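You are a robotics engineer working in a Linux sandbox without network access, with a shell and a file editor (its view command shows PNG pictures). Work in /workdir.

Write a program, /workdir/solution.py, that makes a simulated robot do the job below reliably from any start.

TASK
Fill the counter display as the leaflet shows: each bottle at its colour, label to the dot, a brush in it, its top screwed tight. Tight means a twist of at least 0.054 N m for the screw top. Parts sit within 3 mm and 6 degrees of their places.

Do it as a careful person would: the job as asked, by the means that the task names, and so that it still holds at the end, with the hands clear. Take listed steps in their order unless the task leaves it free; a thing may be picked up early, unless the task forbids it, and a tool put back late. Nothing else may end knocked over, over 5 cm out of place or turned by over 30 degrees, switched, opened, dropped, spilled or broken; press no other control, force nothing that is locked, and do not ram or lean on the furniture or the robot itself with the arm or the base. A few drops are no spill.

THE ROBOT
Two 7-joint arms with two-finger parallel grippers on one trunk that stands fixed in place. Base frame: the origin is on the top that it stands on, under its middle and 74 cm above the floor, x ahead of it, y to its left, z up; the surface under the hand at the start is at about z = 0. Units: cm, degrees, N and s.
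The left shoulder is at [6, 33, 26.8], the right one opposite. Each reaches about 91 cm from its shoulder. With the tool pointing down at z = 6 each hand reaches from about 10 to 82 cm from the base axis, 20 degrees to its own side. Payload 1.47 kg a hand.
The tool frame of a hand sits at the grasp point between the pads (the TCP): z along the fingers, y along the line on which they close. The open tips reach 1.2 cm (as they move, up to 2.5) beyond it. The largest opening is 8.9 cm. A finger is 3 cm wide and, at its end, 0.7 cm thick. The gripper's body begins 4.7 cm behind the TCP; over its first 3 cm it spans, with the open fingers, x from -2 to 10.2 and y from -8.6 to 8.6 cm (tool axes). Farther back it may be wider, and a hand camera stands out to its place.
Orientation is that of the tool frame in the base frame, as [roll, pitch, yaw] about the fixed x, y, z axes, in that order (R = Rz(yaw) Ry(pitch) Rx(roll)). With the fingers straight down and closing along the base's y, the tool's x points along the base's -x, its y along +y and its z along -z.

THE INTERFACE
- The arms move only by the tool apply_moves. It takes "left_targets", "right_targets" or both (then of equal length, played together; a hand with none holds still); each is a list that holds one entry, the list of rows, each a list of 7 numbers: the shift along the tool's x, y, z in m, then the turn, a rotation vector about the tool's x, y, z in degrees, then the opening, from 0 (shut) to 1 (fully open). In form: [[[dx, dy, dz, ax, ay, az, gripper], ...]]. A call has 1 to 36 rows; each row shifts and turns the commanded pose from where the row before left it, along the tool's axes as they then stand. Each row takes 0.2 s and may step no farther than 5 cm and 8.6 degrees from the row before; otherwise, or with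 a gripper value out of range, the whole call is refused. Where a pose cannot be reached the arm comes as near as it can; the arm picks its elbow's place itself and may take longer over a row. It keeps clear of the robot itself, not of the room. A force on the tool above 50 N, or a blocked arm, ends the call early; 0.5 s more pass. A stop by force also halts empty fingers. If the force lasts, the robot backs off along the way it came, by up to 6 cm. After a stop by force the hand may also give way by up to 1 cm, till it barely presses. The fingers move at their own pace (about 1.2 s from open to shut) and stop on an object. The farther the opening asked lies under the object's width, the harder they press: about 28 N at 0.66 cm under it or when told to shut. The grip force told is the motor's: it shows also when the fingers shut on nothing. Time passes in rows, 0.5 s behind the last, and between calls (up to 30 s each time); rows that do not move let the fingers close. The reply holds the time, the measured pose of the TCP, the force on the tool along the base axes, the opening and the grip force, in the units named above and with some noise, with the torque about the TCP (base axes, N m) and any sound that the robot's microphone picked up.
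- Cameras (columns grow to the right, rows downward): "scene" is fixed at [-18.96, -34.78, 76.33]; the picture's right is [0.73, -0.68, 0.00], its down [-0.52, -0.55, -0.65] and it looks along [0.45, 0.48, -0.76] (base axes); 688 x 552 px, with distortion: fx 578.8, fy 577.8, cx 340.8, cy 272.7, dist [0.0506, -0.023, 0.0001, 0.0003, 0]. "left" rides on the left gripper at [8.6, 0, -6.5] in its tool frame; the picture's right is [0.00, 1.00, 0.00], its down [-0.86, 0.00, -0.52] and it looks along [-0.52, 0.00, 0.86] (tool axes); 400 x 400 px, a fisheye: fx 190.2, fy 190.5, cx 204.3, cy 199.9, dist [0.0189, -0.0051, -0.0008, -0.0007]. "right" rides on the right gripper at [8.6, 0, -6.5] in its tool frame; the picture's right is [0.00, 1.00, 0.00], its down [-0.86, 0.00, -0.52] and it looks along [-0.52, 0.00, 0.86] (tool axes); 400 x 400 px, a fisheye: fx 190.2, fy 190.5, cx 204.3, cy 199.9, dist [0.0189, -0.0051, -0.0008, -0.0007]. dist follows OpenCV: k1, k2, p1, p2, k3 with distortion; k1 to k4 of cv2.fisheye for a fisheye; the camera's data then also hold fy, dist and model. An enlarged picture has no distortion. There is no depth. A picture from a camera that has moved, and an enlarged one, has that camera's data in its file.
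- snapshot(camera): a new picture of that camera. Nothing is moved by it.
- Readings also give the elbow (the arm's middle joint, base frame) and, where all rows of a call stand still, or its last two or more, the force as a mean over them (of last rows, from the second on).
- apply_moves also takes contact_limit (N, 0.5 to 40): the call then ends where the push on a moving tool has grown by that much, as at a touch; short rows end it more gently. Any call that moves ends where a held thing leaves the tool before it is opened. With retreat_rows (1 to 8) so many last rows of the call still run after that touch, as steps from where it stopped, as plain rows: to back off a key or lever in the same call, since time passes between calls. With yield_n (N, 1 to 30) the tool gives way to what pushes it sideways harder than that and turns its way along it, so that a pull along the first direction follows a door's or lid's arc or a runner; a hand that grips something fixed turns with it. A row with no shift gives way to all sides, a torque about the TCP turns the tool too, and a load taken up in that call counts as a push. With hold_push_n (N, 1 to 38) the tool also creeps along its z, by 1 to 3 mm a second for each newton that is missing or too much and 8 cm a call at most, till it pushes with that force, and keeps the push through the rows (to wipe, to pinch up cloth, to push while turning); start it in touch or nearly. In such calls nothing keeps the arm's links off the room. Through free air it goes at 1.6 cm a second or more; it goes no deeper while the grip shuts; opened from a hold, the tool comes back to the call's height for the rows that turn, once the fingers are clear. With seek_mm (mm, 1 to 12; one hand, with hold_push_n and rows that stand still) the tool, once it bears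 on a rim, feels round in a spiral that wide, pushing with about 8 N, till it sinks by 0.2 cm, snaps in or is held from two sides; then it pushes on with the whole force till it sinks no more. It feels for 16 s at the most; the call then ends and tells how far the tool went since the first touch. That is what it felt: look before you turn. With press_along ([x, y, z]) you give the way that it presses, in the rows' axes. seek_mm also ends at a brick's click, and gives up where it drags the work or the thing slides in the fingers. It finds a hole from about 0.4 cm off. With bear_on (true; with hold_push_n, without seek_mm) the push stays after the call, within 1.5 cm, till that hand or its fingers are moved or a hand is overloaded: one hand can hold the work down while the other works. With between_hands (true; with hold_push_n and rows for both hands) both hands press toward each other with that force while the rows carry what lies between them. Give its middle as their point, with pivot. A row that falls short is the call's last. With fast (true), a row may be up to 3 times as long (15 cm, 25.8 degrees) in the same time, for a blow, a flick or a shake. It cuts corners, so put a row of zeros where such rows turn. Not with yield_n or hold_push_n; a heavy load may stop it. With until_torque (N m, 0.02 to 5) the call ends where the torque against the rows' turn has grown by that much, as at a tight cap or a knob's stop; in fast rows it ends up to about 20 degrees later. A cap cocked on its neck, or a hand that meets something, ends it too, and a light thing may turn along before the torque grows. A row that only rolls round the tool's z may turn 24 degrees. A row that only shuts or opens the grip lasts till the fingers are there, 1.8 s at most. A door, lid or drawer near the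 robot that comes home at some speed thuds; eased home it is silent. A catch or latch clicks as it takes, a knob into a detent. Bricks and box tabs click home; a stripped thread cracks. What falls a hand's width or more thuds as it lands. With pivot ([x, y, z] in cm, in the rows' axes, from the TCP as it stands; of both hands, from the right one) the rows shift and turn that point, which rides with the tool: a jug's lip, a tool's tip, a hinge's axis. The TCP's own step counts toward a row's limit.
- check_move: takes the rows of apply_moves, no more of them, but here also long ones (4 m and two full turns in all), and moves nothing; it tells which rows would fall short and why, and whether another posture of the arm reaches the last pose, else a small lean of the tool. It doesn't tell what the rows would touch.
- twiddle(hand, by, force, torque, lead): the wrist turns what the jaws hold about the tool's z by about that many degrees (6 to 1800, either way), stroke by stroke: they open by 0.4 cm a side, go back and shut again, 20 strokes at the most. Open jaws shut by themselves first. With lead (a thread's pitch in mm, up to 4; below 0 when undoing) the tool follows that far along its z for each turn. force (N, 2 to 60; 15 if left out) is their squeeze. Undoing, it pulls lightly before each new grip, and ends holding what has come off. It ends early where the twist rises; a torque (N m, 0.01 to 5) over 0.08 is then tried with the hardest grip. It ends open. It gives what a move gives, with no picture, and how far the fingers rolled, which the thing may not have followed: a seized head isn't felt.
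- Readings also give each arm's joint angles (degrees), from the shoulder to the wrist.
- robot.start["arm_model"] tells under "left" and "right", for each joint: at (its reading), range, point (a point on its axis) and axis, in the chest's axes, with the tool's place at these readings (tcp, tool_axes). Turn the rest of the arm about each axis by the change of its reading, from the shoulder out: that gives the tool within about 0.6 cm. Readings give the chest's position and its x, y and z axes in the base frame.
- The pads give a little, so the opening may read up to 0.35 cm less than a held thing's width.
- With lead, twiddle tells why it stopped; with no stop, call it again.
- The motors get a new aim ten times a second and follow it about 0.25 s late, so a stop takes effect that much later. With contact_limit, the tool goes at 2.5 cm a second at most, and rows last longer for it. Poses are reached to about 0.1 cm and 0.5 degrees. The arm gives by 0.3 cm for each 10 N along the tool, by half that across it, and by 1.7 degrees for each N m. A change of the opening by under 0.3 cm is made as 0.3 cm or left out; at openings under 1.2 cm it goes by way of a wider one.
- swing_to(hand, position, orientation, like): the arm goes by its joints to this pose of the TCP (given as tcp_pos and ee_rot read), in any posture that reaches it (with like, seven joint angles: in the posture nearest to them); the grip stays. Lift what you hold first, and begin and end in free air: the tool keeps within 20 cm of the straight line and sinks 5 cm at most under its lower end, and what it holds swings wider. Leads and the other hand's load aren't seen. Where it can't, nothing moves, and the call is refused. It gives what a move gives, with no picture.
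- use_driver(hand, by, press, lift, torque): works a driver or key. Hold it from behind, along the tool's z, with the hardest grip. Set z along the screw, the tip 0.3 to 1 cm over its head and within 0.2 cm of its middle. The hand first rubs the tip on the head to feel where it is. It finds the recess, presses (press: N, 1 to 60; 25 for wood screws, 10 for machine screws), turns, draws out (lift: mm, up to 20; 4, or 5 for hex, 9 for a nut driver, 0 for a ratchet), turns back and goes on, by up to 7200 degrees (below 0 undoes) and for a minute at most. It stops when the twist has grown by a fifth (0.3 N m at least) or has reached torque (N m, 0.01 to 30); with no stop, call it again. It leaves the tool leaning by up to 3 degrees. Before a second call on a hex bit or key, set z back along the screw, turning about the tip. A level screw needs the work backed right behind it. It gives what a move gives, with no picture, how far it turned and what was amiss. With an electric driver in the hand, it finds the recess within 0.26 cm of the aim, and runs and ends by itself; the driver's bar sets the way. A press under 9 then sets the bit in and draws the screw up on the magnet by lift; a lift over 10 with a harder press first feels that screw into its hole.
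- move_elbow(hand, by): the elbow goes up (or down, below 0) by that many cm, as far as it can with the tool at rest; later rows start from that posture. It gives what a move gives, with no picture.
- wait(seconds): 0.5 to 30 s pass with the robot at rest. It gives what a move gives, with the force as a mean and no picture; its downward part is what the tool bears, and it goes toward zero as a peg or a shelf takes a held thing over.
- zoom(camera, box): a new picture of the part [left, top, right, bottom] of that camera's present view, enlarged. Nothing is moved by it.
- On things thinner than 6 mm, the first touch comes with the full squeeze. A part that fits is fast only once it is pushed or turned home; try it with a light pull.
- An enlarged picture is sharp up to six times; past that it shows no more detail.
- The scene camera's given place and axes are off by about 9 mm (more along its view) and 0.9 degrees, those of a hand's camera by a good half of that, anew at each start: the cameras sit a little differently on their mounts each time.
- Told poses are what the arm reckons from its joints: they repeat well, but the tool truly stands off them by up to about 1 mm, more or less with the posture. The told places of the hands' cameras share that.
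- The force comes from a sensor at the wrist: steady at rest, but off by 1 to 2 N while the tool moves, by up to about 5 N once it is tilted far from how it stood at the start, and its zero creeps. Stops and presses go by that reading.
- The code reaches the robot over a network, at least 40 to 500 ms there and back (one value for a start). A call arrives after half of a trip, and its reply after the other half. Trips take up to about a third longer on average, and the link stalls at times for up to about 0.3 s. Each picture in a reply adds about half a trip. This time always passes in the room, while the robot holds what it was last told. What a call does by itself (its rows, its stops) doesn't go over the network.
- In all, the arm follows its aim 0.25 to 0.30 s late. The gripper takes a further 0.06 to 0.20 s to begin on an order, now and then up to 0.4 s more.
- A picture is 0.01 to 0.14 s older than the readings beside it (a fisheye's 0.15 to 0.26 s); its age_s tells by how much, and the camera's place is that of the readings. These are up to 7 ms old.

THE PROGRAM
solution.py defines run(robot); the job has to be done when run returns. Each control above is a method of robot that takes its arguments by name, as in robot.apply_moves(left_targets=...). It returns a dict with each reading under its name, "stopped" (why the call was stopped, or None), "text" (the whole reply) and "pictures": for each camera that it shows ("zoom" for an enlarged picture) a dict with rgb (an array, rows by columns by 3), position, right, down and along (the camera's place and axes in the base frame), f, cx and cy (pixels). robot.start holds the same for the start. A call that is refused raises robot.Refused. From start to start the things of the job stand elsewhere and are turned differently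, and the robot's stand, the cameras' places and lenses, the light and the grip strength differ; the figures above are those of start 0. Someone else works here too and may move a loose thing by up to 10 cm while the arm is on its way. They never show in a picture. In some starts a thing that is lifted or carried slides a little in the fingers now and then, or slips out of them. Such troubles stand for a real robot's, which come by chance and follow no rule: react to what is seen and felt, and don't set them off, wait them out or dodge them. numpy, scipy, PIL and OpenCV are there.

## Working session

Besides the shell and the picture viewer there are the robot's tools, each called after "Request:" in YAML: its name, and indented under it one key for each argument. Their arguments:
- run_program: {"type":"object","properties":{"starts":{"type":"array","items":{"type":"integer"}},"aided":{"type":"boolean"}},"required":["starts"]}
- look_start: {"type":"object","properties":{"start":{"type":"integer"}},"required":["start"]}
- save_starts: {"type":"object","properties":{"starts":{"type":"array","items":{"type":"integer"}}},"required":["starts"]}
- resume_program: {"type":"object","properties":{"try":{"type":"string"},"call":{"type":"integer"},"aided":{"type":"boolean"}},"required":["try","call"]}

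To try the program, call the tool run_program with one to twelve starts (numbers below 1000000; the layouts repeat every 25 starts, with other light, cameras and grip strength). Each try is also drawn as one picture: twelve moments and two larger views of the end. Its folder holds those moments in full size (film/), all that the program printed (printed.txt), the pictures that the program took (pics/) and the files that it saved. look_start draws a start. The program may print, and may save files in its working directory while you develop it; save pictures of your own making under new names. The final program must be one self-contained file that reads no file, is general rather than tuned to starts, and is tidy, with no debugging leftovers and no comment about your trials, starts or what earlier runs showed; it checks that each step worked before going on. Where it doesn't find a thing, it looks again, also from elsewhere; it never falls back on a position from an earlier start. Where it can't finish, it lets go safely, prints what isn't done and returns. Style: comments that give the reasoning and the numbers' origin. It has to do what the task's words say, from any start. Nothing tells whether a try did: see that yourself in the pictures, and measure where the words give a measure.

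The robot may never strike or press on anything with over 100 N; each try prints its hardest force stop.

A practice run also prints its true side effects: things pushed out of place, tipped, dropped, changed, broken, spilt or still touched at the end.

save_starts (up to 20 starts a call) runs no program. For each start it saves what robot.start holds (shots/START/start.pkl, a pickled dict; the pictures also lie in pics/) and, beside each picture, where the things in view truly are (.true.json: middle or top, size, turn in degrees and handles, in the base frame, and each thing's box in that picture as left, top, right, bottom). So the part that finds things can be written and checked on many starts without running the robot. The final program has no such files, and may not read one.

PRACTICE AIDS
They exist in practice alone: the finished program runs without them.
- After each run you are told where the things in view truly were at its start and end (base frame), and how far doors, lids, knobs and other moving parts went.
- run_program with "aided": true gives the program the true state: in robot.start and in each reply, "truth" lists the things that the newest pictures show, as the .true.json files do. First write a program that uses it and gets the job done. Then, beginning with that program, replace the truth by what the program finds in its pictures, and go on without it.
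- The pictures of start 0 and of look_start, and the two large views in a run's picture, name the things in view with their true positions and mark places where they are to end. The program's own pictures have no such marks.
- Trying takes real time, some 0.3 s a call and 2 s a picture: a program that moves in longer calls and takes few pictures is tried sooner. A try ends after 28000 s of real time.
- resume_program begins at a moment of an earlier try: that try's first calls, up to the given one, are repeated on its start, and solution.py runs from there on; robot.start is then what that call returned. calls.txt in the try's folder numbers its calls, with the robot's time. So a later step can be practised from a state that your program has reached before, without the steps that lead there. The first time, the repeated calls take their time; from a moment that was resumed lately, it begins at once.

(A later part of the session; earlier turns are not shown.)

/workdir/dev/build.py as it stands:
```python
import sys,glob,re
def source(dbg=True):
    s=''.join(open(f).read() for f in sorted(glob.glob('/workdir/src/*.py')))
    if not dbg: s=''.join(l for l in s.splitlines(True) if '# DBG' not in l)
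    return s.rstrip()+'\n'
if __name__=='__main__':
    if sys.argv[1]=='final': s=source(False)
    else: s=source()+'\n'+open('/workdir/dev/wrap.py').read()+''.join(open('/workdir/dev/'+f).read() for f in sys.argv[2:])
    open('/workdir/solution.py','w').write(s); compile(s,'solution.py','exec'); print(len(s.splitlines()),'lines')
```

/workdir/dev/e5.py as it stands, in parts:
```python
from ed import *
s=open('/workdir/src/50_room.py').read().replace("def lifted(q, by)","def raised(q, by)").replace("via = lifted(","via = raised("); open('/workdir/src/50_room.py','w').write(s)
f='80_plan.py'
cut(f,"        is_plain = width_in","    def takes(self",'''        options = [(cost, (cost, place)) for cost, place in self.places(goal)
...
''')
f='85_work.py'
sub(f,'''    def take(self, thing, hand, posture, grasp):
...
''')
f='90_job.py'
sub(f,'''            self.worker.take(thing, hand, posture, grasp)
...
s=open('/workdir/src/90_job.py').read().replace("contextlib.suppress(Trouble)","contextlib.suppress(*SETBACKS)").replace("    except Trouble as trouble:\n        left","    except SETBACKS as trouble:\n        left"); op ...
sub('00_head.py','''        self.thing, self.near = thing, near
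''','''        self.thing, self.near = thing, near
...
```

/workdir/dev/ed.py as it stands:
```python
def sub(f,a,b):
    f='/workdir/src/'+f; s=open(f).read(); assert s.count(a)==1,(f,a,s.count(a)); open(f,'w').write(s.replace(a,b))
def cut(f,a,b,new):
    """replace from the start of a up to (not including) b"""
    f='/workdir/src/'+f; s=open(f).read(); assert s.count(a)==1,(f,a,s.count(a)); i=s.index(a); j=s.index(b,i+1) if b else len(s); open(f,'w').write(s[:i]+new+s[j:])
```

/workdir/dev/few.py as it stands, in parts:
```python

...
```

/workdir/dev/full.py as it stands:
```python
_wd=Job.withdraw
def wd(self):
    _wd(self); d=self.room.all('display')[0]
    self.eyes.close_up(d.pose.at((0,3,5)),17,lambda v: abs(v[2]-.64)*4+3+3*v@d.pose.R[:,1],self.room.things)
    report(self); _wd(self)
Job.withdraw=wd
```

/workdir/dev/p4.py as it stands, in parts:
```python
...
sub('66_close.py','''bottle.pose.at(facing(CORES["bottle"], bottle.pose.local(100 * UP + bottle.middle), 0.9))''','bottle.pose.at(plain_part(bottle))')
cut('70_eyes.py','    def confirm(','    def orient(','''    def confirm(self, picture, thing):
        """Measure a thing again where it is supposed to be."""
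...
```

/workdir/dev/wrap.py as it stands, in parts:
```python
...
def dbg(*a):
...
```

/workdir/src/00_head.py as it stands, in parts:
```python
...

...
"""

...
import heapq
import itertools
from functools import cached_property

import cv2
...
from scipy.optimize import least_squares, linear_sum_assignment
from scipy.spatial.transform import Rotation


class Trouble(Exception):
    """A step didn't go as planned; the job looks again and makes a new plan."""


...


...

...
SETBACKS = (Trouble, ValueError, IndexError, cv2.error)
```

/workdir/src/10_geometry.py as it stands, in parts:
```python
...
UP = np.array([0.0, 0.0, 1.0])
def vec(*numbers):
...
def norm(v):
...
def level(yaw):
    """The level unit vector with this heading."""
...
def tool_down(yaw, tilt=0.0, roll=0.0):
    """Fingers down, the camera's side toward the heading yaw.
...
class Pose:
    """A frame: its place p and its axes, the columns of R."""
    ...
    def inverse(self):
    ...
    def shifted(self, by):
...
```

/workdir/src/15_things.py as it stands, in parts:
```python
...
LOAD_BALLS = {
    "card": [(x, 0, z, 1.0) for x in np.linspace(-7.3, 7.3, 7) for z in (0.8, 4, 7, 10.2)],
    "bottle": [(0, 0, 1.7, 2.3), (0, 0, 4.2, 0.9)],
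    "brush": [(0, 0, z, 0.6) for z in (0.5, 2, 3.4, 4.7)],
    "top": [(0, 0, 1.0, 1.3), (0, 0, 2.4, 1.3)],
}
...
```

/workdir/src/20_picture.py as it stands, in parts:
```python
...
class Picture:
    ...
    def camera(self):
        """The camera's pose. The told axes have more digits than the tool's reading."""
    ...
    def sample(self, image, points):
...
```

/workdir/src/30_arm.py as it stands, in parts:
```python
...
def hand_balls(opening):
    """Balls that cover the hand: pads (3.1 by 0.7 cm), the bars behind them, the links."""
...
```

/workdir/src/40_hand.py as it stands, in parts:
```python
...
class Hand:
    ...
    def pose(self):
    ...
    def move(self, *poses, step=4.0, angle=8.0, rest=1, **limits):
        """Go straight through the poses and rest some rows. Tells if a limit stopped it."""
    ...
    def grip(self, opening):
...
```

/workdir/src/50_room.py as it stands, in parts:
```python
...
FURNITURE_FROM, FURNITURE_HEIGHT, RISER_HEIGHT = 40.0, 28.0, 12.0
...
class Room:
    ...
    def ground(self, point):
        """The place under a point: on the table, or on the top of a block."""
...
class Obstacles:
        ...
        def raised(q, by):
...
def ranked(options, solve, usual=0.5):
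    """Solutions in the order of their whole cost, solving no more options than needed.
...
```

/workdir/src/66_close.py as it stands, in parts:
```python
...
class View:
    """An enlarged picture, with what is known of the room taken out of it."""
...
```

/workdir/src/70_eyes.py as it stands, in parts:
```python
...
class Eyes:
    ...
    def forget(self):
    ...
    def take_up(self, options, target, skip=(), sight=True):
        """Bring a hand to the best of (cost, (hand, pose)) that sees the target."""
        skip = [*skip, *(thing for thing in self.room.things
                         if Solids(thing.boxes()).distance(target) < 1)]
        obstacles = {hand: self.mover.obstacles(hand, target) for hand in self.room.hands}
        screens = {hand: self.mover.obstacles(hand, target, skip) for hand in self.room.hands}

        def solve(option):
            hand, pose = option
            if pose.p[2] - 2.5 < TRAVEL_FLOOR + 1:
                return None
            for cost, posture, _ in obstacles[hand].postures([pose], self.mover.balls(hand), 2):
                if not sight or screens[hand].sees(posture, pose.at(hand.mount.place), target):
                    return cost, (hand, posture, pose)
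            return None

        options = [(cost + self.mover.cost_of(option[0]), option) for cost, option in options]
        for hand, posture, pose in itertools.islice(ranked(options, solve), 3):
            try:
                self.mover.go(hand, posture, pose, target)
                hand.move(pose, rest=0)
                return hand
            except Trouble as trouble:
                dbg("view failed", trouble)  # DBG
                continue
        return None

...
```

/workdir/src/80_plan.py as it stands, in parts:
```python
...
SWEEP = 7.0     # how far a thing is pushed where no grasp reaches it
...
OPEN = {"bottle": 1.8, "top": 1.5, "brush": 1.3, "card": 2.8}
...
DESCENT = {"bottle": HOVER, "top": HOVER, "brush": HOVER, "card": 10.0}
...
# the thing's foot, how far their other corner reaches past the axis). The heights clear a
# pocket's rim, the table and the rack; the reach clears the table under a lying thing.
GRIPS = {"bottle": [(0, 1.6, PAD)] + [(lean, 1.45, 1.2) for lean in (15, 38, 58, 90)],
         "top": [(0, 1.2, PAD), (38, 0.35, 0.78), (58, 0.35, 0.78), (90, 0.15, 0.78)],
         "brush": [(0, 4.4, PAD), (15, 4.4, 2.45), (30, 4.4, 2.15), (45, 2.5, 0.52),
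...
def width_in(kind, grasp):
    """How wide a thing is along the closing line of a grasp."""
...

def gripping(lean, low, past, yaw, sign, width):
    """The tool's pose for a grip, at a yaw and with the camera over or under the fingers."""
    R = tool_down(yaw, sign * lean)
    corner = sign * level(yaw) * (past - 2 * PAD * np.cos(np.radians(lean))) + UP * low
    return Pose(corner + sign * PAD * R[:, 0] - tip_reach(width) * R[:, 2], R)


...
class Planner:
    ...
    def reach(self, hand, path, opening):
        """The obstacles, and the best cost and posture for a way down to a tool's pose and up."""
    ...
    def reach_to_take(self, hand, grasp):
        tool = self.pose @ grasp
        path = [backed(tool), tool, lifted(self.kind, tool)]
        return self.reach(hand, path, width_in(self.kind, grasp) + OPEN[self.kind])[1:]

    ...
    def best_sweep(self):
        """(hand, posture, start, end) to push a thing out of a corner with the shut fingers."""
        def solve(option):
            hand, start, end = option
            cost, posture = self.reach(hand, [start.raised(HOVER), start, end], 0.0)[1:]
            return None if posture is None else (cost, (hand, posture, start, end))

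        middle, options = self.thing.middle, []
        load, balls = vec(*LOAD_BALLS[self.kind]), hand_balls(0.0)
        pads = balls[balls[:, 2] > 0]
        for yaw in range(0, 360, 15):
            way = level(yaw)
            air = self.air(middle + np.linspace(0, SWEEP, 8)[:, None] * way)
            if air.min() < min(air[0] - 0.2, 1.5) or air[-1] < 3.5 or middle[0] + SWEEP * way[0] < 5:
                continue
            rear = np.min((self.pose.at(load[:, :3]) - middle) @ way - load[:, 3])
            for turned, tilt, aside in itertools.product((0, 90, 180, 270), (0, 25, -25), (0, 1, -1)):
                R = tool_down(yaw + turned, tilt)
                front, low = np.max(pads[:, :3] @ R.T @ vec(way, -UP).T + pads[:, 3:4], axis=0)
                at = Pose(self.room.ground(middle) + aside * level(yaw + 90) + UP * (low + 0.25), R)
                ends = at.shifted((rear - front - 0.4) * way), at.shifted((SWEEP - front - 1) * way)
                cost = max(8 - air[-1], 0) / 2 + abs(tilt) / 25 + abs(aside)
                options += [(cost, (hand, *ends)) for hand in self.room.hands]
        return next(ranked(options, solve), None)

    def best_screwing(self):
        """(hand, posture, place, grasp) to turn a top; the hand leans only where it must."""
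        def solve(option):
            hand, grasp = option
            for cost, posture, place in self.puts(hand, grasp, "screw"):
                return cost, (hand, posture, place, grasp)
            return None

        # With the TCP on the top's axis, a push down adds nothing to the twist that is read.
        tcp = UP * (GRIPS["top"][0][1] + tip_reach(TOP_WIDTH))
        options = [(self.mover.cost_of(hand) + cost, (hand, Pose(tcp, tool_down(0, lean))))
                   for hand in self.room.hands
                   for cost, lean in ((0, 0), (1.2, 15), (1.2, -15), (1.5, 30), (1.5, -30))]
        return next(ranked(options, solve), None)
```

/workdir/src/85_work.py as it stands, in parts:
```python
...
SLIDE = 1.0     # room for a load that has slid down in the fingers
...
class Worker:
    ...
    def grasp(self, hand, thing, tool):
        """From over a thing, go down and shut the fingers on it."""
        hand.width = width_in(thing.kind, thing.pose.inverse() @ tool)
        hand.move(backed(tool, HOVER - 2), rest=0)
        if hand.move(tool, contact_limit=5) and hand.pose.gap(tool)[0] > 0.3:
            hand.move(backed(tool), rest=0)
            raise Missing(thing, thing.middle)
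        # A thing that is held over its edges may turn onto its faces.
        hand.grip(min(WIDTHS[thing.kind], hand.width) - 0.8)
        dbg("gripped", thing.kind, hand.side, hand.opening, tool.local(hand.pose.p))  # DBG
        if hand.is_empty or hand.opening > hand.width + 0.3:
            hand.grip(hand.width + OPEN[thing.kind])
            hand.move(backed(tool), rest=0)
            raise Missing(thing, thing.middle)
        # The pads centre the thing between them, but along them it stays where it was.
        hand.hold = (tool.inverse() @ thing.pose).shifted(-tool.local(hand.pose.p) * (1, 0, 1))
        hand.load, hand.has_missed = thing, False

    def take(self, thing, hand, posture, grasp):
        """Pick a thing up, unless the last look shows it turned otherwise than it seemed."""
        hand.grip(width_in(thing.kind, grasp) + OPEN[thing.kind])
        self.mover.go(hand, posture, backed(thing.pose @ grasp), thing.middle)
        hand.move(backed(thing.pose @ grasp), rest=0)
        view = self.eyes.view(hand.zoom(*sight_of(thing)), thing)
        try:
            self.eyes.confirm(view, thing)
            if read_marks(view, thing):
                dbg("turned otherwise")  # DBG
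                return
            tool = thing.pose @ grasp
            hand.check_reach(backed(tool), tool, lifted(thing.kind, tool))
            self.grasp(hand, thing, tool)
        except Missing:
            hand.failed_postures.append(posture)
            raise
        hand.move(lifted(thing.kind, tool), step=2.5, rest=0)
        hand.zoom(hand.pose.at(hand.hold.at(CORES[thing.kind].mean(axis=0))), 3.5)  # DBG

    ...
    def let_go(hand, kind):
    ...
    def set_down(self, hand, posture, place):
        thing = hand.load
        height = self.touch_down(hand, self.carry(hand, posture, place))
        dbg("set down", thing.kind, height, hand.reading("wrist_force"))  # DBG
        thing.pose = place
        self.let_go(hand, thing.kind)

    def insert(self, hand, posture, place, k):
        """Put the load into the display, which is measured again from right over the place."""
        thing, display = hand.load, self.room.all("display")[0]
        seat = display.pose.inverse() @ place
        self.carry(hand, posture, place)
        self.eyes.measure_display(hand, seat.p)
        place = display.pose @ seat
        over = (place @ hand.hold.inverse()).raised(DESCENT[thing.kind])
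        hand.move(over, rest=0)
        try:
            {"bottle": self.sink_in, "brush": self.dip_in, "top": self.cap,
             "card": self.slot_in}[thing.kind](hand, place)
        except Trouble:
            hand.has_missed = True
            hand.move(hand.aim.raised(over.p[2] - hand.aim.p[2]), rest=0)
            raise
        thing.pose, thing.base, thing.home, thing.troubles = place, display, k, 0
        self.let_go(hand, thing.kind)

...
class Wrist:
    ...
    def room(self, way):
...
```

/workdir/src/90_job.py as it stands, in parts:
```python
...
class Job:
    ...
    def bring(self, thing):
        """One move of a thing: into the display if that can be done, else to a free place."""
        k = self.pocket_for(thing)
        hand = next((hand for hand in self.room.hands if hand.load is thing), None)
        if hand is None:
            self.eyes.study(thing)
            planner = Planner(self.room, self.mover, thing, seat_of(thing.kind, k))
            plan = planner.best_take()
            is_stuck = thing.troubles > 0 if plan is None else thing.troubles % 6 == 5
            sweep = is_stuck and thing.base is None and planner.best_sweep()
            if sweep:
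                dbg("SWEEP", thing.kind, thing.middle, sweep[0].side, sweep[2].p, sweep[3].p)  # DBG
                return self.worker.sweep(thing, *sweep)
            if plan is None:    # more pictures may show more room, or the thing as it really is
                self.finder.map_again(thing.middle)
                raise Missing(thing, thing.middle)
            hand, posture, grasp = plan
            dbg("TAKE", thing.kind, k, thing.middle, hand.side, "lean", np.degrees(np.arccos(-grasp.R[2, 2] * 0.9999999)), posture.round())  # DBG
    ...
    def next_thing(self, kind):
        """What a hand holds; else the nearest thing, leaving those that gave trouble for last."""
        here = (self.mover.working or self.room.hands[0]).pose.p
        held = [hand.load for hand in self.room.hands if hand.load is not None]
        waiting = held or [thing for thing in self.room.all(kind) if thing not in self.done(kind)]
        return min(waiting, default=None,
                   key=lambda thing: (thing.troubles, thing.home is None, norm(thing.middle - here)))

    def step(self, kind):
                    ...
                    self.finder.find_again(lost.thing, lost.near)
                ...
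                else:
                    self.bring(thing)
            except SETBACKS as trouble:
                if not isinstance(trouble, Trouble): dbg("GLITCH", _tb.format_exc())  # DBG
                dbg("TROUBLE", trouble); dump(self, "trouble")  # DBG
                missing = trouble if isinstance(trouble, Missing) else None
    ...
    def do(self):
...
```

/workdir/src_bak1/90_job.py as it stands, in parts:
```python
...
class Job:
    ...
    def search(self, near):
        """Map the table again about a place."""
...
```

```bash
cd /workdir/dev; python3 - <<'E'
from ed import *
sub('80_plan.py','''def gripping(lean,''','''def opening_for(kind, pose, grasp):
    """A brush that has dropped often lies close by a block, where the fingers have less room."""
    is_dropped = kind == "brush" and not pose.is_upright
    return width_in(kind, grasp) + (0.7 if is_dropped else OPEN[kind])


def gripping(lean,''')
sub('80_plan.py','''self.reach(hand, path, width_in(self.kind, grasp) + OPEN[self.kind])[1:]''','''self.reach(hand, path, opening_for(self.kind, self.pose, grasp))[1:]''')
sub('85_work.py','''        hand.grip(width_in(thing.kind, grasp) + OPEN[thing.kind])
        self.mover''','''        hand.grip(opening_for(thing.kind, thing.pose, grasp))
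        self.mover''')
sub('85_work.py','''        hand.width = width_in(thing.kind, thing.pose.inverse() @ tool)
''','''        hand.width, opening = width_in(thing.kind, thing.pose.inverse() @ tool), hand.asked
''')
sub('85_work.py','''            hand.grip(hand.width + OPEN[thing.kind])
''','''            hand.grip(opening)
''')
E
python3 - <<'E'
import build
for i,l in enumerate(build.source(False).splitlines(),1):
    if len(l)>100: print(i,len(l),l)
E
python3 -m pyflakes --version; python3 -m pylint --version; python3 -m flake8 --version
```

```text
858 102             hidden = picture.sample(cv2.erode(depth, np.ones((2, 2))), cells) < norm(cells - camera.p)
859 102             over_wood = (cells[:, 2] > RISER_HEIGHT + 1) & (picture.sample(picture.wood, cells) > 0.9)
1776 101         return picture and View(picture, [other for other in self.room.things if other is not thing])
2155 101             if air.min() < min(air[0] - 0.2, 1.5) or air[-1] < 3.5 or middle[0] + SWEEP * way[0] < 5:
2158 102             for turned, tilt, aside in itertools.product((0, 90, 180, 270), (0, 25, -25), (0, 1, -1)):
2718 101                    key=lambda thing: (thing.troubles, thing.home is None, norm(thing.middle - here)))
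python3.13: No module named pyflakes
python3.13: No module named pylint
python3.13: No module named flake8
```

```bash
cd /workdir/dev; python3 - <<'E'
from ed import *
sub('50_room.py','''            hidden = picture.sample(cv2.erode(depth, np.ones((2, 2))), cells) < norm(cells - camera.p)
            over_wood = (cells[:, 2] > RISER_HEIGHT + 1) & (picture.sample(picture.wood, cells) > 0.9)
            self.unseen[self.unseen] = hidden & ~over_wood
''','''            free_to = picture.sample(cv2.erode(depth, np.ones((2, 2))), cells)
            before_wood = picture.sample(picture.wood, cells) > 0.9
            over_riser = before_wood & (cells[:, 2] > RISER_HEIGHT + 1)
            self.unseen[self.unseen] = (free_to < norm(cells - camera.p)) & ~over_riser
''')
sub('70_eyes.py','''        return picture and View(picture, [other for other in self.room.things if other is not thing])
''','''        others = [other for other in self.room.things if other is not thing]
        return picture and View(picture, others)
''')
sub('90_job.py','''        return min(waiting, default=None,
                   key=lambda thing: (thing.troubles, thing.home is None, norm(thing.middle - here)))
''','''        return min(waiting, default=None, key=lambda thing: (
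            thing.troubles, thing.home is None, norm(thing.middle - here)))
''')
cut('80_plan.py','''        middle, options = self.thing.middle, []
''','''    def best_screwing''','''        middle, options = self.thing.middle, []
        load, balls = vec(*LOAD_BALLS[self.kind]), hand_balls(0.0)
        pads = balls[balls[:, 2] > 0]
        for yaw in range(0, 360, 15):
            way = level(yaw)
            track = middle + np.linspace(0, SWEEP, 8)[:, None] * way
            air = self.air(track)
            # The track has to end in the open, and well ahead of the table's near edge.
            if air.min() < min(air[0] - 0.2, 1.5) or air[-1] < 3.5 or track[-1, 0] < 5:
                continue
            rear = np.min((self.pose.at(load[:, :3]) - middle) @ way - load[:, 3])
            for turned, tilt, aside in itertools.product(range(0, 360, 90), (0, 25, -25),
                                                         (0, 1, -1)):
                # The tips go down just behind the thing and keep 0.25 cm over the ground.
                R = tool_down(yaw + turned, tilt)
                front, low = np.max(pads[:, :3] @ R.T @ vec(way, -UP).T + pads[:, 3:4], axis=0)
                at = Pose(self.room.ground(middle) + aside * level(yaw + 90) + UP * (low + 0.25), R)
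                ends = at.shifted((rear - front - 0.4) * way), at.shifted((SWEEP - front - 1) * way)
                cost = max(8 - air[-1], 0) / 2 + abs(tilt) / 25 + abs(aside)
                options += [(cost, (hand, *ends)) for hand in self.room.hands]
        return next(ranked(options, solve), None)

''')
sub('00_head.py','''import itertools
''','''import itertools
import warnings
''')
sub('00_head.py','''from scipy.spatial.transform import Rotation

''','''from scipy.spatial.transform import Rotation

# With the fingers level, roll and yaw aren't unique; any pair that is given will do.
warnings.filterwarnings("ignore", "Gimbal lock")

''')
sub('90_job.py','''            is_stuck = thing.troubles > 0 if plan is None else thing.troubles % 6 == 5
''','''            # A push is for what has no grasp even at a second look, or has failed five times.
            is_stuck = thing.troubles > 0 if plan is None else thing.troubles % 6 == 5
''')
sub('80_plan.py','''# pocket's rim, the table and the rack; the reach clears the table under a lying thing.
''','''# pocket's rim, the table and the rack; the reach clears the table under a lying thing.
# A brush's leans from 45 degrees on are for one that has dropped and lies at 84 degrees.
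''')
E
cat > lint.py <<'E'
import ast,re,build,collections
s=build.source(False); t=ast.parse(s)
words=collections.Counter(re.findall(r'\w+',re.sub(r'#.*','',s)))
for n in ast.walk(t):
    names=[]
    if isinstance(n,(ast.FunctionDef,ast.ClassDef)): names=[n.name]
    elif isinstance(n,ast.Name) and isinstance(n.ctx,ast.Store): names=[n.id]
    elif isinstance(n,ast.Attribute) and isinstance(n.ctx,ast.Store): names=[n.attr]
    elif isinstance(n,ast.alias): names=[n.asname or n.name]
    for x in names:
        if words[x]<2 and not x.startswith('__'): print('unused',x)
for f in ast.walk(t):
    if isinstance(f,ast.FunctionDef):
        st={n.id for n in ast.walk(f) if isinstance(n,ast.Name) and isinstance(n.ctx,ast.Store)}|{a.arg for a in f.args.args}
        st|={n.name for n in ast.walk(f) if isinstance(n,ast.ExceptHandler) and n.name}
        ld={n.id for n in ast.walk(f) if isinstance(n,ast.Name) and isinstance(n.ctx,ast.Load)}
        for x in st-ld-{'_','self'}: print('local unused',f.name,x)
for i,l in enumerate(s.splitlines(),1):
    if len(l)>100 or l!=l.rstrip() or re.search(r'dbg|dump|truth|_S\b',l): print(i,len(l),l)
E
python3 lint.py
```

```text
unused run
local unused take_up trouble
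local unused set_down height
local unused do trouble
```

```bash
cd /workdir/dev; python3 - <<'E'
from ed import *
sub('70_eyes.py','''            except Trouble as trouble:
                dbg("view failed", trouble)  # DBG
''','''            except Trouble:
                dbg("view failed", _sys.exc_info()[1])  # DBG
''')
sub('90_job.py','''            except SETBACKS as trouble:
                dbg("TROUBLE", trouble)  # DBG
                self.eyes.forget()''','''            except SETBACKS:
                dbg("TROUBLE", _sys.exc_info()[1])  # DBG
                self.eyes.forget()''')
sub('85_work.py','''        thing.pose = place
        self.let_go(hand, thing.kind)
''','''        if height > SLIDE + 0.5:
            hand.move(hand.aim.raised(DESCENT[thing.kind] - height), rest=0)
            hand.failed_postures.append(posture)
            raise Trouble(f"something is in the way of the {thing.kind}")
        thing.pose = place
        self.let_go(hand, thing.kind)
''')
E
python3 lint.py; grep -h "set down" ../runs/04[124]*/trace.txt | awk '{print $4,$5}' | sort -k2 -n | sed -n '1,3p;$p' ;  grep -h "set down" ../runs/04[124]*/trace.txt | awk '{print $5}' | sort -n | tail -5; python3 build.py dev few.py full.py
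```

```text
unused run
bottle -0.14
top -0.12
top -0.11
bottle 0.64
0.15
0.16
0.21
0.32
0.64
2927 lines
```

Request:
run_program:
  starts: [211,224,229,231,233,235,237,240,241,243,244,247]
  aided: true

```text
start 211: the program ran to its end; ended at 1843 s after 1070 calls; force stops 0; side effects: none; picture: runs/045_start211/film.png
truly, at the start (base frame, cm): counter display middle [20.1, 8.9, 1.1], turned -88.0 degrees; square bottle middle [15.4, 57.4, 2.5], turned -84.0 degrees; bottle brush insert middle [15.2, -13.7, 3.4], turned -81.0 degrees; square bottle middle [9.5, -22.3, 2.5], turned 25.0 degrees; bottle brush insert middle [15.8, -17.2, 3.4], turned -81.0 degrees; square bottle middle [38.9, 33.6, 2.5], turned -96.0 degrees; bottle brush insert middle [16.3, -20.6, 3.4], turned -81.0 degrees; square bottle middle [19.7, 41.3, 2.5], turned 177.0 degrees; bottle brush insert middle [19.1, -13.1, 3.4], turned -81.0 degrees; square bottle middle [33.8, 38.9, 2.5], turned 101.0 degrees; bottle brush insert middle [19.7, -16.5, 3.4], turned -81.0 degrees; square bottle middle [36.7, -37.1, 2.5], turned 7.0 degrees; bottle brush insert middle [20.3, -20.0, 3.4], turned -81.0 degrees; header card middle [36.1, -5.7, 6.1], turned -61.0 degrees; screw top middle [4.1, 19.7, 1.0], turned 106.0 degrees; screw top middle [15.0, 35.0, 1.0], turned 102.0 degrees
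truly, at the end (base frame, cm): counter display middle [20.1, 8.9, 1.1], turned -88.0 degrees; square bottle middle [19.7, 21.4, 3.7], turned -87.0 degrees; bottle brush insert middle [19.8, 16.4, 4.5], turned -54.0 degrees; square bottle middle [19.8, 16.4, 3.7], turned -87.0 degrees; bottle brush insert middle [20.2, 6.4, 4.5], turned -115.0 degrees; square bottle middle [20.0, 11.4, 3.7], turned -87.0 degrees; square bottle middle [20.2, 6.4, 3.7], turned -87.0 degrees; square bottle middle [20.3, 1.4, 3.7], turned -87.0 degrees; square bottle middle [20.5, -3.6, 3.7], turned -87.0 degrees; header card middle [24.3, 9.0, 6.3], turned -88.0 degrees; screw top middle [19.7, 21.4, 6.7], turned -115.0 degrees; screw top middle [20.5, -3.6, 6.7], turned -97.0 degrees; screw top middle [19.8, 16.4, 6.7], turned -18.0 degrees; screw top middle [20.0, 11.4, 6.7], turned -174.0 degrees; screw top middle [20.3, 1.4, 6.7], turned -35.0 degrees; screw top middle [20.2, 6.4, 6.7], turned -65.0 degrees
The display is filled.

start 224: the program ran to its end; ended at 2017 s after 1086 calls; force stops 0; side effects: none; picture: runs/045_start224/film.png
truly, at the start (base frame, cm): counter display middle [22.7, -20.7, 1.1], turned -85.0 degrees; square bottle middle [12.8, 20.7, 2.5], turned 151.0 degrees; bottle brush insert middle [22.8, -44.8, 3.4], turned -105.0 degrees; square bottle middle [21.8, -62.1, 2.5], turned -115.0 degrees; bottle brush insert middle [21.9, -48.2, 3.4], turned -105.0 degrees; square bottle middle [41.2, 6.5, 2.5], turned 156.0 degrees; bottle brush insert middle [20.9, -51.6, 3.4], turned -105.0 degrees; square bottle middle [2.7, 9.9, 2.5], turned -109.0 degrees; bottle brush insert middle [26.6, -45.9, 3.4], turned -105.0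 degrees; square bottle middle [31.8, 23.8, 2.5], turned 96.0 degrees; bottle brush insert middle [25.7, -49.3, 3.4], turned -105.0 degrees; square bottle middle [28.4, -63.8, 2.5], turned -4.0 degrees; bottle brush insert middle [24.8, -52.6, 3.4], turned -105.0 degrees; header card middle [38.4, -42.0, 6.1], turned -90.0 degrees; screw top middle [3.9, -8.2, 1.0], turned -37.0 degrees; screw top middle [8.8, -0.9, 1.7], turned -70.0 degrees
truly, at the end (base frame, cm): counter display middle [22.7, -20.7, 1.1], turned -85.0 degrees; square bottle middle [21.7, -8.2, 3.7], turned -85.0 degrees; square bottle middle [22.1, -13.2, 3.7], turned -85.0 degrees; square bottle middle [22.5, -18.2, 3.7], turned -85.0 degrees; square bottle middle [22.9, -23.2, 3.7], turned -85.0 degrees; square bottle middle [23.3, -28.2, 3.7], turned -85.0 degrees; square bottle middle [23.7, -33.1, 3.7], turned -85.0 degrees; header card middle [26.9, -20.4, 6.3], turned -86.0 degrees; screw top middle [22.9, -23.2, 6.7], turned -89.0 degrees; screw top middle [23.3, -28.2, 6.7], turned -117.0 degrees; screw top middle [21.7, -8.2, 6.7], turned 84.0 degrees; screw top middle [23.7, -33.1, 6.7], turned -79.0 degrees; screw top middle [22.5, -18.2, 6.7], turned 153.0 degrees; screw top middle [22.1, -13.2, 6.7], turned 105.0 degrees
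The display is filled.

start 229: the program ran to its end; ended at 1591 s after 1000 calls; force stops 0; side effects: none; picture: runs/045_start229/film.png
truly, at the start (base frame, cm): counter display middle [18.8, -1.0, 1.1], turned -101.0 degrees; square bottle middle [22.9, 37.4, 2.5], turned -25.0 degrees; bottle brush insert middle [18.5, -23.7, 3.4], turned -80.0 degrees; square bottle middle [12.1, -42.5, 2.5], turned -11.0 degrees; bottle brush insert middle [19.1, -27.1, 3.4], turned -80.0 degrees; square bottle middle [39.6, 20.1, 2.5], turned 2.0 degrees; bottle brush insert middle [19.7, -30.6, 3.4], turned -80.0 degrees; square bottle middle [18.5, 32.2, 2.5], turned -84.0 degrees; bottle brush insert middle [22.4, -23.0, 3.4], turned -80.0 degrees; square bottle middle [30.5, 41.6, 2.5], turned -14.0 degrees; bottle brush insert middle [23.0, -26.4, 3.4], turned -80.0 degrees; square bottle middle [31.4, -38.4, 2.5], turned -168.0 degrees; bottle brush insert middle [23.6, -29.9, 3.4], turned -80.0 degrees; header card middle [38.7, -17.8, 6.1], turned -102.0 degrees; screw top middle [21.2, 20.9, 1.7], turned -104.0 degrees; screw top middle [14.8, 23.1, 1.7], turned -96.0 degrees
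truly, at the end (base frame, cm): counter display middle [18.8, -1.0, 1.1], turned -101.0 degrees; square bottle middle [21.2, 11.3, 3.7], turned -100.0 degrees; bottle brush insert middle [21.2, 11.2, 4.5], turned -99.0 degrees; square bottle middle [20.3, 6.4, 3.7], turned -100.0 degrees; bottle brush insert middle [18.4, -3.4, 4.5], turned 22.0 degrees; square bottle middle [19.3, 1.5, 3.7], turned -100.0 degrees; bottle brush insert middle [16.5, -13.3, 4.5], turned -67.0 degrees; square bottle middle [18.4, -3.5, 3.7], turned -100.0 degrees; bottle brush insert middle [20.2, 6.4, 4.5], turned -98.0 degrees; square bottle middle [17.5, -8.4, 3.7], turned -100.0 degrees; bottle brush insert middle [19.3, 1.5, 4.5], turned -128.0 degrees; square bottle middle [16.5, -13.3, 3.7], turned -100.0 degrees; bottle brush insert middle [17.5, -8.3, 4.5], turned -7.0 degrees; header card middle [23.0, -1.7, 6.3], turned -101.0 degrees; screw top middle [20.3, 6.4, 6.7], turned -47.0 degrees; screw top middle [19.3, 1.5, 6.7], turned -156.0 degrees
The display is filled.

start 231: the program ran to its end; ended at 1807 s after 1014 calls; force stops 0; side effects: none; picture: runs/045_start231/film.png
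truly, at the start (base frame, cm): counter display middle [15.8, -8.5, 1.1], turned -90.0 degrees; square bottle middle [36.6, 23.6, 2.5], turned 53.0 degrees; bottle brush insert middle [20.8, -28.9, 3.4], turned -95.0 degrees; bottle brush insert middle [20.5, -32.4, 3.4], turned -95.0 degrees; square bottle middle [29.6, 16.1, 2.5], turned -104.0 degrees; bottle brush insert middle [20.2, -35.9, 3.4], turned -95.0 degrees; square bottle middle [13.2, 25.0, 2.5], turned -138.0 degrees; bottle brush insert middle [24.8, -29.3, 3.4], turned -95.0 degrees; square bottle middle [29.0, 29.4, 2.5], turned 63.0 degrees; bottle brush insert middle [24.5, -32.8, 3.4], turned -95.0 degrees; square bottle middle [31.6, -42.4, 2.5], turned -114.0 degrees; bottle brush insert middle [24.2, -36.3, 3.4], turned -95.0 degrees; header card middle [35.0, -26.1, 6.1], turned -84.0 degrees; screw top middle [9.4, 13.0, 1.0], turned -80.0 degrees; screw top middle [6.1, 6.3, 1.7], turned -122.0 degrees; screw top middle [13.8, 13.0, 1.7], turned -109.0 degrees
truly, at the end (base frame, cm): counter display middle [15.8, -8.5, 1.1], turned -90.0 degrees; square bottle middle [15.9, 4.0, 3.7], turned -90.0 degrees; square bottle middle [15.9, -1.0, 3.7], turned -90.0 degrees; square bottle middle [15.8, -6.0, 3.7], turned -90.0 degrees; square bottle middle [15.8, -11.0, 3.7], turned -90.0 degrees; square bottle middle [15.7, -16.0, 3.7], turned -90.0 degrees; square bottle middle [15.7, -21.0, 3.7], turned -90.0 degrees; header card middle [20.0, -8.5, 6.3], turned -91.0 degrees; screw top middle [15.8, -6.0, 6.7], turned -34.0 degrees; screw top middle [15.9, 4.0, 6.7], turned -55.0 degrees; screw top middle [15.9, -1.0, 6.7], turned -104.0 degrees; screw top middle [15.7, -16.0, 6.7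], turned -147.0 degrees; screw top middle [15.8, -11.0, 6.7], turned -26.0 degrees; screw top middle [15.7, -21.0, 6.7], turned -117.0 degrees
The display is filled.

start 233: the program ran to its end; ended at 2324 s after 1079 calls; force stops 0; side effects: none; picture: runs/045_start233/film.png
truly, at the start (base frame, cm): counter display middle [25.1, 10.1, 1.1], turned -150.0 degrees; square bottle middle [16.0, 46.9, 2.5], turned 136.0 degrees; bottle brush insert middle [18.2, -16.7, 3.4], turned -58.0 degrees; square bottle middle [19.2, -38.6, 2.5], turned 120.0 degrees; bottle brush insert middle [20.1, -19.7, 3.4], turned -58.0 degrees; square bottle middle [39.6, 43.2, 2.5], turned -95.0 degrees; bottle brush insert middle [21.9, -22.6, 3.4], turned -58.0 degrees; square bottle middle [25.7, 44.9, 2.5], turned 58.0 degrees; bottle brush insert middle [21.6, -14.6, 3.4], turned -58.0 degrees; square bottle middle [34.7, 54.7, 2.5], turned 66.0 degrees; bottle brush insert middle [23.5, -17.6, 3.4], turned -58.0 degrees; square bottle middle [28.8, -29.7, 2.5], turned 146.0 degrees; bottle brush insert middle [25.3, -20.5, 3.4], turned -58.0 degrees; header card middle [37.0, -13.8, 6.1], turned -95.0 degrees; screw top middle [16.8, 37.4, 1.0], turned -14.0 degrees; screw top middle [4.1, 19.4, 1.0], turned 73.0 degrees
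truly, at the end (base frame, cm): counter display middle [24.8, 9.9, 1.1], turned -149.0 degrees; square bottle middle [35.6, 16.3, 3.7], turned -149.0 degrees; square bottle middle [31.3, 13.7, 3.7], turned -149.0 degrees; square bottle middle [27.0, 11.2, 3.7], turned -148.0 degrees; square bottle middle [22.7, 8.7, 3.7], turned -149.0 degrees; square bottle middle [18.3, 6.1, 3.7], turned -149.0 degrees; square bottle middle [14.0, 3.5, 3.7], turned -149.0 degrees; header card middle [27.0, 6.3, 6.3], turned -149.0 degrees; screw top middle [18.3, 6.1, 6.7], turned -43.0 degrees; screw top middle [35.6, 16.3, 6.7], turned -70.0 degrees; screw top middle [27.0, 11.2, 6.7], turned -24.0 degrees; screw top middle [22.7, 8.7, 6.7], turned -70.0 degrees; screw top middle [31.3, 13.7, 6.7], turned -98.0 degrees; screw top middle [14.0, 3.5, 6.7], turned -65.0 degrees
The display is filled.

start 235: the program ran to its end; ended at 1920 s after 1190 calls; force stops 0; side effects: none; picture: runs/045_start235/film.png
truly, at the start (base frame, cm): counter display middle [18.9, 8.9, 1.1], turned -89.0 degrees; square bottle middle [11.8, 47.5, 2.5], turned 19.0 degrees; bottle brush insert middle [18.2, -16.1, 3.4], turned -69.0 degrees; square bottle middle [7.6, -21.1, 2.5], turned -91.0 degrees; bottle brush insert middle [19.5, -19.4, 3.4], turned -69.0 degrees; square bottle middle [36.7, 40.1, 2.5], turned -50.0 degrees; bottle brush insert middle [20.8, -22.6, 3.4], turned -69.0 degrees; square bottle middle [20.2, 39.9, 2.5], turned -147.0 degrees; bottle brush insert middle [21.9, -14.7, 3.4], turned -69.0 degrees; square bottle middle [42.7, 42.1, 2.5], turned 26.0 degrees; bottle brush insert middle [23.2, -17.9, 3.4], turned -69.0 degrees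; square bottle middle [19.5, -34.9, 2.5], turned 119.0 degrees; bottle brush insert middle [24.5, -21.2, 3.4], turned -69.0 degrees; header card middle [37.7, -8.7, 6.1], turned -94.0 degrees; screw top middle [4.9, 21.4, 1.0], turned -41.0 degrees; screw top middle [19.1, 32.7, 1.0], turned -149.0 degrees
truly, at the end (base frame, cm): counter display middle [18.9, 8.9, 1.1], turned -89.0 degrees; square bottle middle [18.7, 21.4, 3.7], turned -89.0 degrees; square bottle middle [18.7, 16.4, 3.7], turned -88.0 degrees; square bottle middle [18.9, 11.4, 3.7], turned -88.0 degrees; square bottle middle [19.0, 6.4, 3.7], turned -88.0 degrees; square bottle middle [19.1, 1.4, 3.7], turned -89.0 degrees; square bottle middle [19.2, -3.6, 3.7], turned -88.0 degrees; header card middle [23.2, 9.1, 6.3], turned -89.0 degrees; screw top middle [18.9, 11.4, 6.7], turned -163.0 degrees; screw top middle [18.7, 16.4, 6.7], turned -171.0 degrees; screw top middle [19.0, 6.4, 6.7], turned -109.0 degrees; screw top middle [18.7, 21.4, 6.7], turned -30.0 degrees; screw top middle [19.1, 1.4, 6.7], turned -89.0 degrees; screw top middle [19.2, -3.6, 6.7], turned -67.0 degrees
The display is filled.

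start 237: the program ran to its end; ended at 1938 s after 1089 calls; force stops 0; side effects: none; picture: runs/045_start237/film.png
truly, at the start (base frame, cm): counter display middle [23.5, -20.0, 1.1], turned -90.0 degrees; square bottle middle [7.1, 17.1, 2.5], turned -156.0 degrees; square bottle middle [24.9, -59.2, 2.5], turned 70.0 degrees; square bottle middle [26.8, 12.1, 2.5], turned 7.0 degrees; bottle brush insert middle [20.3, -48.9, 3.4], turned -97.0 degrees; bottle brush insert middle [25.1, -42.4, 3.4], turned -97.0 degrees; square bottle middle [28.6, 19.6, 2.5], turned 153.0 degrees; bottle brush insert middle [24.7, -45.9, 3.4], turned -97.0 degrees; square bottle middle [17.2, -57.9, 2.5], turned -37.0 degrees; bottle brush insert middle [24.3, -49.4, 3.4], turned -97.0 degrees; header card middle [31.9, -47.7, 6.1], turned -91.0 degrees; screw top middle [18.1, 0.5, 1.0], turned 141.0 degrees; screw top middle [27.5, 4.3, 1.7], turned -102.0 degrees; screw top middle [15.9, 8.0, 1.0], turned 150.0 degrees; screw top middle [32.7, -15.8, 1.0], turned -111.0 degrees; screw top middle [33.6, 2.5, 1.0], turned 117.0 degrees
truly, at the end (base frame, cm): counter display middle [23.4, -20.5, 1.1], turned -90.0 degrees; square bottle middle [23.4, -8.0, 3.7], turned -89.0 degrees; bottle brush insert middle [23.4, -8.0, 4.5], turned -49.0 degrees; square bottle middle [23.4, -13.0, 3.7], turned -89.0 degrees; bottle brush insert middle [23.4, -18.0, 4.5], turned -59.0 degrees; square bottle middle [23.4, -18.0, 3.7], turned -89.0 degrees; bottle brush insert middle [23.5, -28.0, 4.5], turned -30.0 degrees; square bottle middle [23.5, -23.0, 3.7], turned -90.0 degrees; bottle brush insert middle [23.4, -13.0, 4.5], turned 2.0 degrees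; square bottle middle [23.5, -28.0, 3.7], turned -89.0 degrees; bottle brush insert middle [23.5, -23.0, 4.5], turned -58.0 degrees; square bottle middle [23.5, -33.0, 3.7], turned -89.0 degrees; bottle brush insert middle [23.5, -32.9, 4.5], turned -55.0 degrees; header card middle [27.7, -20.5, 6.3], turned -90.0 degrees; screw top middle [23.4, -18.0, 6.7], turned -62.0 degrees; screw top middle [23.4, -13.0, 6.7], turned -164.0 degrees
The display is filled.

start 240: the program ran to its end; ended at 1696 s after 1064 calls; force stops 0; side effects: none; picture: runs/045_start240/film.png
truly, at the start (base frame, cm): counter display middle [21.5, -21.1, 1.1], turned -90.0 degrees; square bottle middle [9.5, 18.5, 2.5], turned -177.0 degrees; bottle brush insert middle [22.7, -43.8, 3.4], turned -84.0 degrees; square bottle middle [15.8, -48.8, 2.5], turned 5.0 degrees; bottle brush insert middle [23.0, -47.3, 3.4], turned -84.0 degrees; square bottle middle [45.3, 8.0, 2.5], turned -140.0 degrees; bottle brush insert middle [23.4, -50.8, 3.4], turned -84.0 degrees; square bottle middle [21.7, 16.8, 2.5], turned -85.0 degrees; bottle brush insert middle [26.6, -43.4, 3.4], turned -84.0 degrees; square bottle middle [36.1, 11.0, 2.5], turned -144.0 degrees; bottle brush insert middle [27.0, -46.9, 3.4], turned -84.0 degrees; square bottle middle [20.6, -57.5, 2.5], turned -69.0 degrees; bottle brush insert middle [27.4, -50.4, 3.4], turned -84.0 degrees; header card middle [36.1, -46.5, 6.1], turned -84.0 degrees; screw top middle [6.5, -6.1, 1.0], turned 16.0 degrees; screw top middle [17.3, 0.0, 1.7], turned -120.0 degrees
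truly, at the end (base frame, cm): counter display middle [21.5, -21.1, 1.1], turned -90.0 degrees; square bottle middle [21.6, -8.6, 3.7], turned -89.0 degrees; square bottle middle [21.6, -13.6, 3.7], turned -89.0 degrees; square bottle middle [21.5, -18.6, 3.7], turned -90.0 degrees; square bottle middle [21.5, -23.6, 3.7], turned -89.0 degrees; square bottle middle [21.5, -28.6, 3.7], turned -89.0 degrees; square bottle middle [21.5, -33.6, 3.7], turned -89.0 degrees; header card middle [25.8, -21.2, 6.3], turned -90.0 degrees; screw top middle [21.5, -23.6, 6.7], turned -42.0 degrees; screw top middle [21.6, -13.6, 6.7], turned -144.0 degrees; screw top middle [21.5, -18.6, 6.7], turned -55.0 degrees; screw top middle [21.5, -28.6, 6.7], turned -52.0 degrees; screw top middle [21.6, -8.6, 6.7], turned 124.0 degrees; screw top middle [21.5, -33.6, 6.7], turned -84.0 degrees
The display is filled.

start 241: the program ran to its end; ended at 2132 s after 1314 calls; force stops 0; side effects: none; picture: runs/045_start241/film.png
truly, at the start (base frame, cm): counter display middle [17.3, -18.7, 1.1], turned 7.0 degrees; square bottle middle [17.1, 29.4, 2.5], turned 2.0 degrees; bottle brush insert middle [20.4, -37.6, 3.4], turned -78.0 degrees; square bottle middle [26.9, -55.0, 2.5], turned -89.0 degrees; bottle brush insert middle [21.2, -41.0, 3.4], turned -78.0 degrees; square bottle middle [30.9, 11.1, 2.5], turned 35.0 degrees; bottle brush insert middle [21.9, -44.4, 3.4], turned -78.0 degrees; square bottle middle [17.8, 17.8, 2.5], turned 104.0 degrees; bottle brush insert middle [24.3, -36.7, 3.4], turned -78.0 degrees; square bottle middle [28.8, 26.0, 2.5], turned -124.0 degrees; bottle brush insert middle [25.1, -40.2, 3.4], turned -78.0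 degrees; square bottle middle [20.0, -58.2, 2.5], turned -123.0 degrees; bottle brush insert middle [25.8, -43.6, 3.4], turned -78.0 degrees; header card middle [36.5, -38.6, 6.1], turned -58.0 degrees; screw top middle [17.0, -0.9, 1.0], turned 16.0 degrees; screw top middle [9.1, 1.5, 1.0], turned -179.0 degrees
truly, at the end (base frame, cm): counter display middle [17.3, -18.7, 1.1], turned 7.0 degrees; square bottle middle [4.9, -20.3, 3.7], turned 7.0 degrees; bottle brush insert middle [4.9, -20.3, 4.5], turned 33.0 degrees; square bottle middle [9.9, -19.7, 3.7], turned 8.0 degrees; square bottle middle [14.8, -19.0, 3.7], turned 8.0 degrees; square bottle middle [19.8, -18.4, 3.7], turned 8.0 degrees; bottle brush insert middle [9.9, -19.7, 4.5], turned -20.0 degrees; square bottle middle [24.8, -17.7, 3.7], turned 7.0 degrees; bottle brush insert middle [19.8, -18.4, 4.5], turned -22.0 degrees; square bottle middle [29.8, -17.1, 3.7], turned 8.0 degrees; header card middle [16.9, -14.5, 6.3], turned 7.0 degrees; screw top middle [9.9, -19.7, 6.7], turned 151.0 degrees; screw top middle [14.8, -19.0, 6.7], turned -18.0 degrees; screw top middle [4.9, -20.3, 6.9], turned 168.0 degrees; screw top middle [29.8, -17.1, 6.7], turned -158.0 degrees; screw top middle [19.8, -18.4, 6.7], turned -25.0 degrees
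The display is filled.

start 243: the program ran to its end; ended at 1927 s after 1084 calls; force stops 0; side effects: none; picture: runs/045_start243/film.png
truly, at the start (base frame, cm): counter display middle [21.3, -1.6, 1.1], turned -89.0 degrees; square bottle middle [9.5, 23.9, 2.5], turned -108.0 degrees; bottle brush insert middle [16.0, -25.7, 3.4], turned -74.0 degrees; square bottle middle [22.2, -41.2, 2.5], turned 70.0 degrees; bottle brush insert middle [17.0, -29.1, 3.4], turned -74.0 degrees; square bottle middle [27.3, 35.4, 2.5], turned 111.0 degrees; bottle brush insert middle [17.9, -32.5, 3.4], turned -74.0 degrees; square bottle middle [6.1, 16.9, 2.5], turned 146.0 degrees; bottle brush insert middle [19.9, -24.6, 3.4], turned -74.0 degrees; square bottle middle [40.8, 21.3, 2.5], turned -41.0 degrees; bottle brush insert middle [20.8, -28.0, 3.4], turned -74.0 degrees; square bottle middle [42.2, -31.8, 2.5], turned -167.0 degrees; bottle brush insert middle [21.8, -31.4, 3.4], turned -74.0 degrees; header card middle [33.2, -25.2, 6.1], turned -95.0 degrees; screw top middle [5.1, 10.7, 1.0], turned -173.0 degrees; screw top middle [13.8, 27.3, 1.7], turned -88.0 degrees
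truly, at the end (base frame, cm): counter display middle [21.3, -1.6, 1.1], turned -89.0 degrees; square bottle middle [21.0, 10.9, 3.7], turned -88.0 degrees; bottle brush insert middle [21.1, 5.9, 4.5], turned -24.0 degrees; square bottle middle [21.1, 5.9, 3.7], turned -88.0 degrees; bottle brush insert middle [21.3, -4.1, 4.5], turned 36.0 degrees; square bottle middle [21.2, 0.9, 3.7], turned -88.0 degrees; bottle brush insert middle [21.5, -14.1, 4.5], turned 34.0 degrees; square bottle middle [21.3, -4.1, 3.7], turned -88.0 degrees; bottle brush insert middle [21.0, 10.9, 4.5], turned 5.0 degrees; square bottle middle [21.4, -9.1, 3.7], turned -88.0 degrees; bottle brush insert middle [21.2, 0.9, 4.5], turned 34.0 degrees; square bottle middle [21.5, -14.1, 3.7], turned -88.0 degrees; bottle brush insert middle [21.4, -9.1, 4.5], turned -32.0 degrees; header card middle [25.5, -1.4, 6.3], turned -89.0 degrees; screw top middle [21.3, -4.1, 6.7], turned -64.0 degrees; screw top middle [21.4, -9.1, 6.7], turned 163.0 degrees
The display is filled.

start 244: the program ran to its end; ended at 1850 s after 1064 calls; force stops 0; side effects: none; picture: runs/045_start244/film.png
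truly, at the start (base frame, cm): counter display middle [26.3, 4.5, 1.1], turned 34.0 degrees; square bottle middle [27.6, 39.0, 2.5], turned -103.0 degrees; bottle brush insert middle [13.7, -15.3, 3.4], turned -66.0 degrees; bottle brush insert middle [15.1, -18.5, 3.4], turned -66.0 degrees; square bottle middle [42.3, 29.4, 2.5], turned 46.0 degrees; bottle brush insert middle [16.6, -21.7, 3.4], turned -66.0 degrees; square bottle middle [20.8, 31.0, 2.5], turned 128.0 degrees; bottle brush insert middle [17.3, -13.7, 3.4], turned -66.0 degrees; square bottle middle [22.2, 48.0, 2.5], turned 167.0 degrees; bottle brush insert middle [18.8, -16.9, 3.4], turned -66.0 degrees; square bottle middle [21.3, -32.1, 2.5], turned 73.0 degrees; bottle brush insert middle [20.2, -20.1, 3.4], turned -66.0 degrees; header card middle [33.4, -21.6, 6.1], turned -63.0 degrees; screw top middle [14.6, 21.3, 1.0], turned 77.0 degrees; screw top middle [3.5, 15.6, 1.0], turned 33.0 degrees; screw top middle [33.9, 23.1, 1.7], turned -61.0 degrees
truly, at the end (base frame, cm): counter display middle [26.0, 4.8, 1.1], turned 33.0 degrees; square bottle middle [15.5, -2.0, 3.7], turned 34.0 degrees; bottle brush insert middle [19.7, 0.8, 4.5], turned -54.0 degrees; square bottle middle [19.7, 0.7, 3.7], turned 34.0 degrees; bottle brush insert middle [28.1, 6.2, 4.5], turned -58.0 degrees; square bottle middle [23.9, 3.5, 3.7], turned 34.0 degrees; bottle brush insert middle [36.4, 11.7, 4.5], turned -57.0 degrees; square bottle middle [28.1, 6.2, 3.7], turned 33.0 degrees; bottle brush insert middle [15.5, -1.9, 4.5], turned -22.0 degrees; square bottle middle [32.3, 8.9, 3.7], turned 34.0 degrees; bottle brush insert middle [23.9, 3.4, 4.5], turned -20.0 degrees; square bottle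 middle [36.4, 11.7, 3.7], turned 34.0 degrees; header card middle [23.7, 8.4, 6.3], turned 33.0 degrees; screw top middle [28.1, 6.2, 6.7], turned -57.0 degrees; screw top middle [23.9, 3.5, 6.7], turned 41.0 degrees; screw top middle [15.5, -2.0, 6.7], turned -112.0 degrees
The display is filled.

start 247: the program ran to its end; ended at 1991 s after 1097 calls; force stops 0; side effects: none; picture: runs/045_start247/film.png
truly, at the start (base frame, cm): counter display middle [20.7, 15.8, 1.1], turned 167.0 degrees; square bottle middle [7.7, 61.3, 2.5], turned 8.0 degrees; bottle brush insert middle [20.6, 2.7, 3.4], turned -104.0 degrees; square bottle middle [13.2, -14.6, 2.5], turned -100.0 degrees; bottle brush insert middle [19.8, -0.7, 3.4], turned -104.0 degrees; square bottle middle [35.9, 49.5, 2.5], turned -141.0 degrees; bottle brush insert middle [18.9, -4.1, 3.4], turned -104.0 degrees; square bottle middle [21.3, 57.8, 2.5], turned -115.0 degrees; bottle brush insert middle [24.5, 1.7, 3.4], turned -104.0 degrees; square bottle middle [46.5, 54.8, 2.5], turned 102.0 degrees; bottle brush insert middle [23.7, -1.7, 3.4], turned -104.0 degrees; square bottle middle [20.7, -23.7, 2.5], turned 171.0 degrees; bottle brush insert middle [22.8, -5.1, 3.4], turned -104.0 degrees; header card middle [37.2, -5.0, 6.1], turned -100.0 degrees; screw top middle [16.9, 40.4, 1.0], turned 99.0 degrees; screw top middle [7.8, 46.7, 1.0], turned -52.0 degrees
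truly, at the end (base frame, cm): counter display middle [20.7, 15.8, 1.1], turned 167.0 degrees; square bottle middle [32.9, 13.0, 3.7], turned 167.0 degrees; square bottle middle [28.0, 14.1, 3.7], turned 168.0 degrees; square bottle middle [23.1, 15.3, 3.7], turned 168.0 degrees; square bottle middle [18.3, 16.4, 3.7], turned 168.0 degrees; square bottle middle [13.4, 17.5, 3.7], turned 168.0 degrees; square bottle middle [8.5, 18.7, 3.7], turned 168.0 degrees; header card middle [19.8, 11.7, 6.3], turned 167.0 degrees; screw top middle [18.3, 16.4, 6.7], turned -113.0 degrees; screw top middle [8.5, 18.7, 6.7], turned -162.0 degrees; screw top middle [32.9, 13.0, 6.7], turned -98.0 degrees; screw top middle [28.0, 14.1, 6.7], turned -103.0 degrees; screw top middle [13.4, 17.5, 6.7], turned -160.0 degrees; screw top middle [23.1, 15.3, 6.7], turned -87.0 degrees
The display is filled.
```

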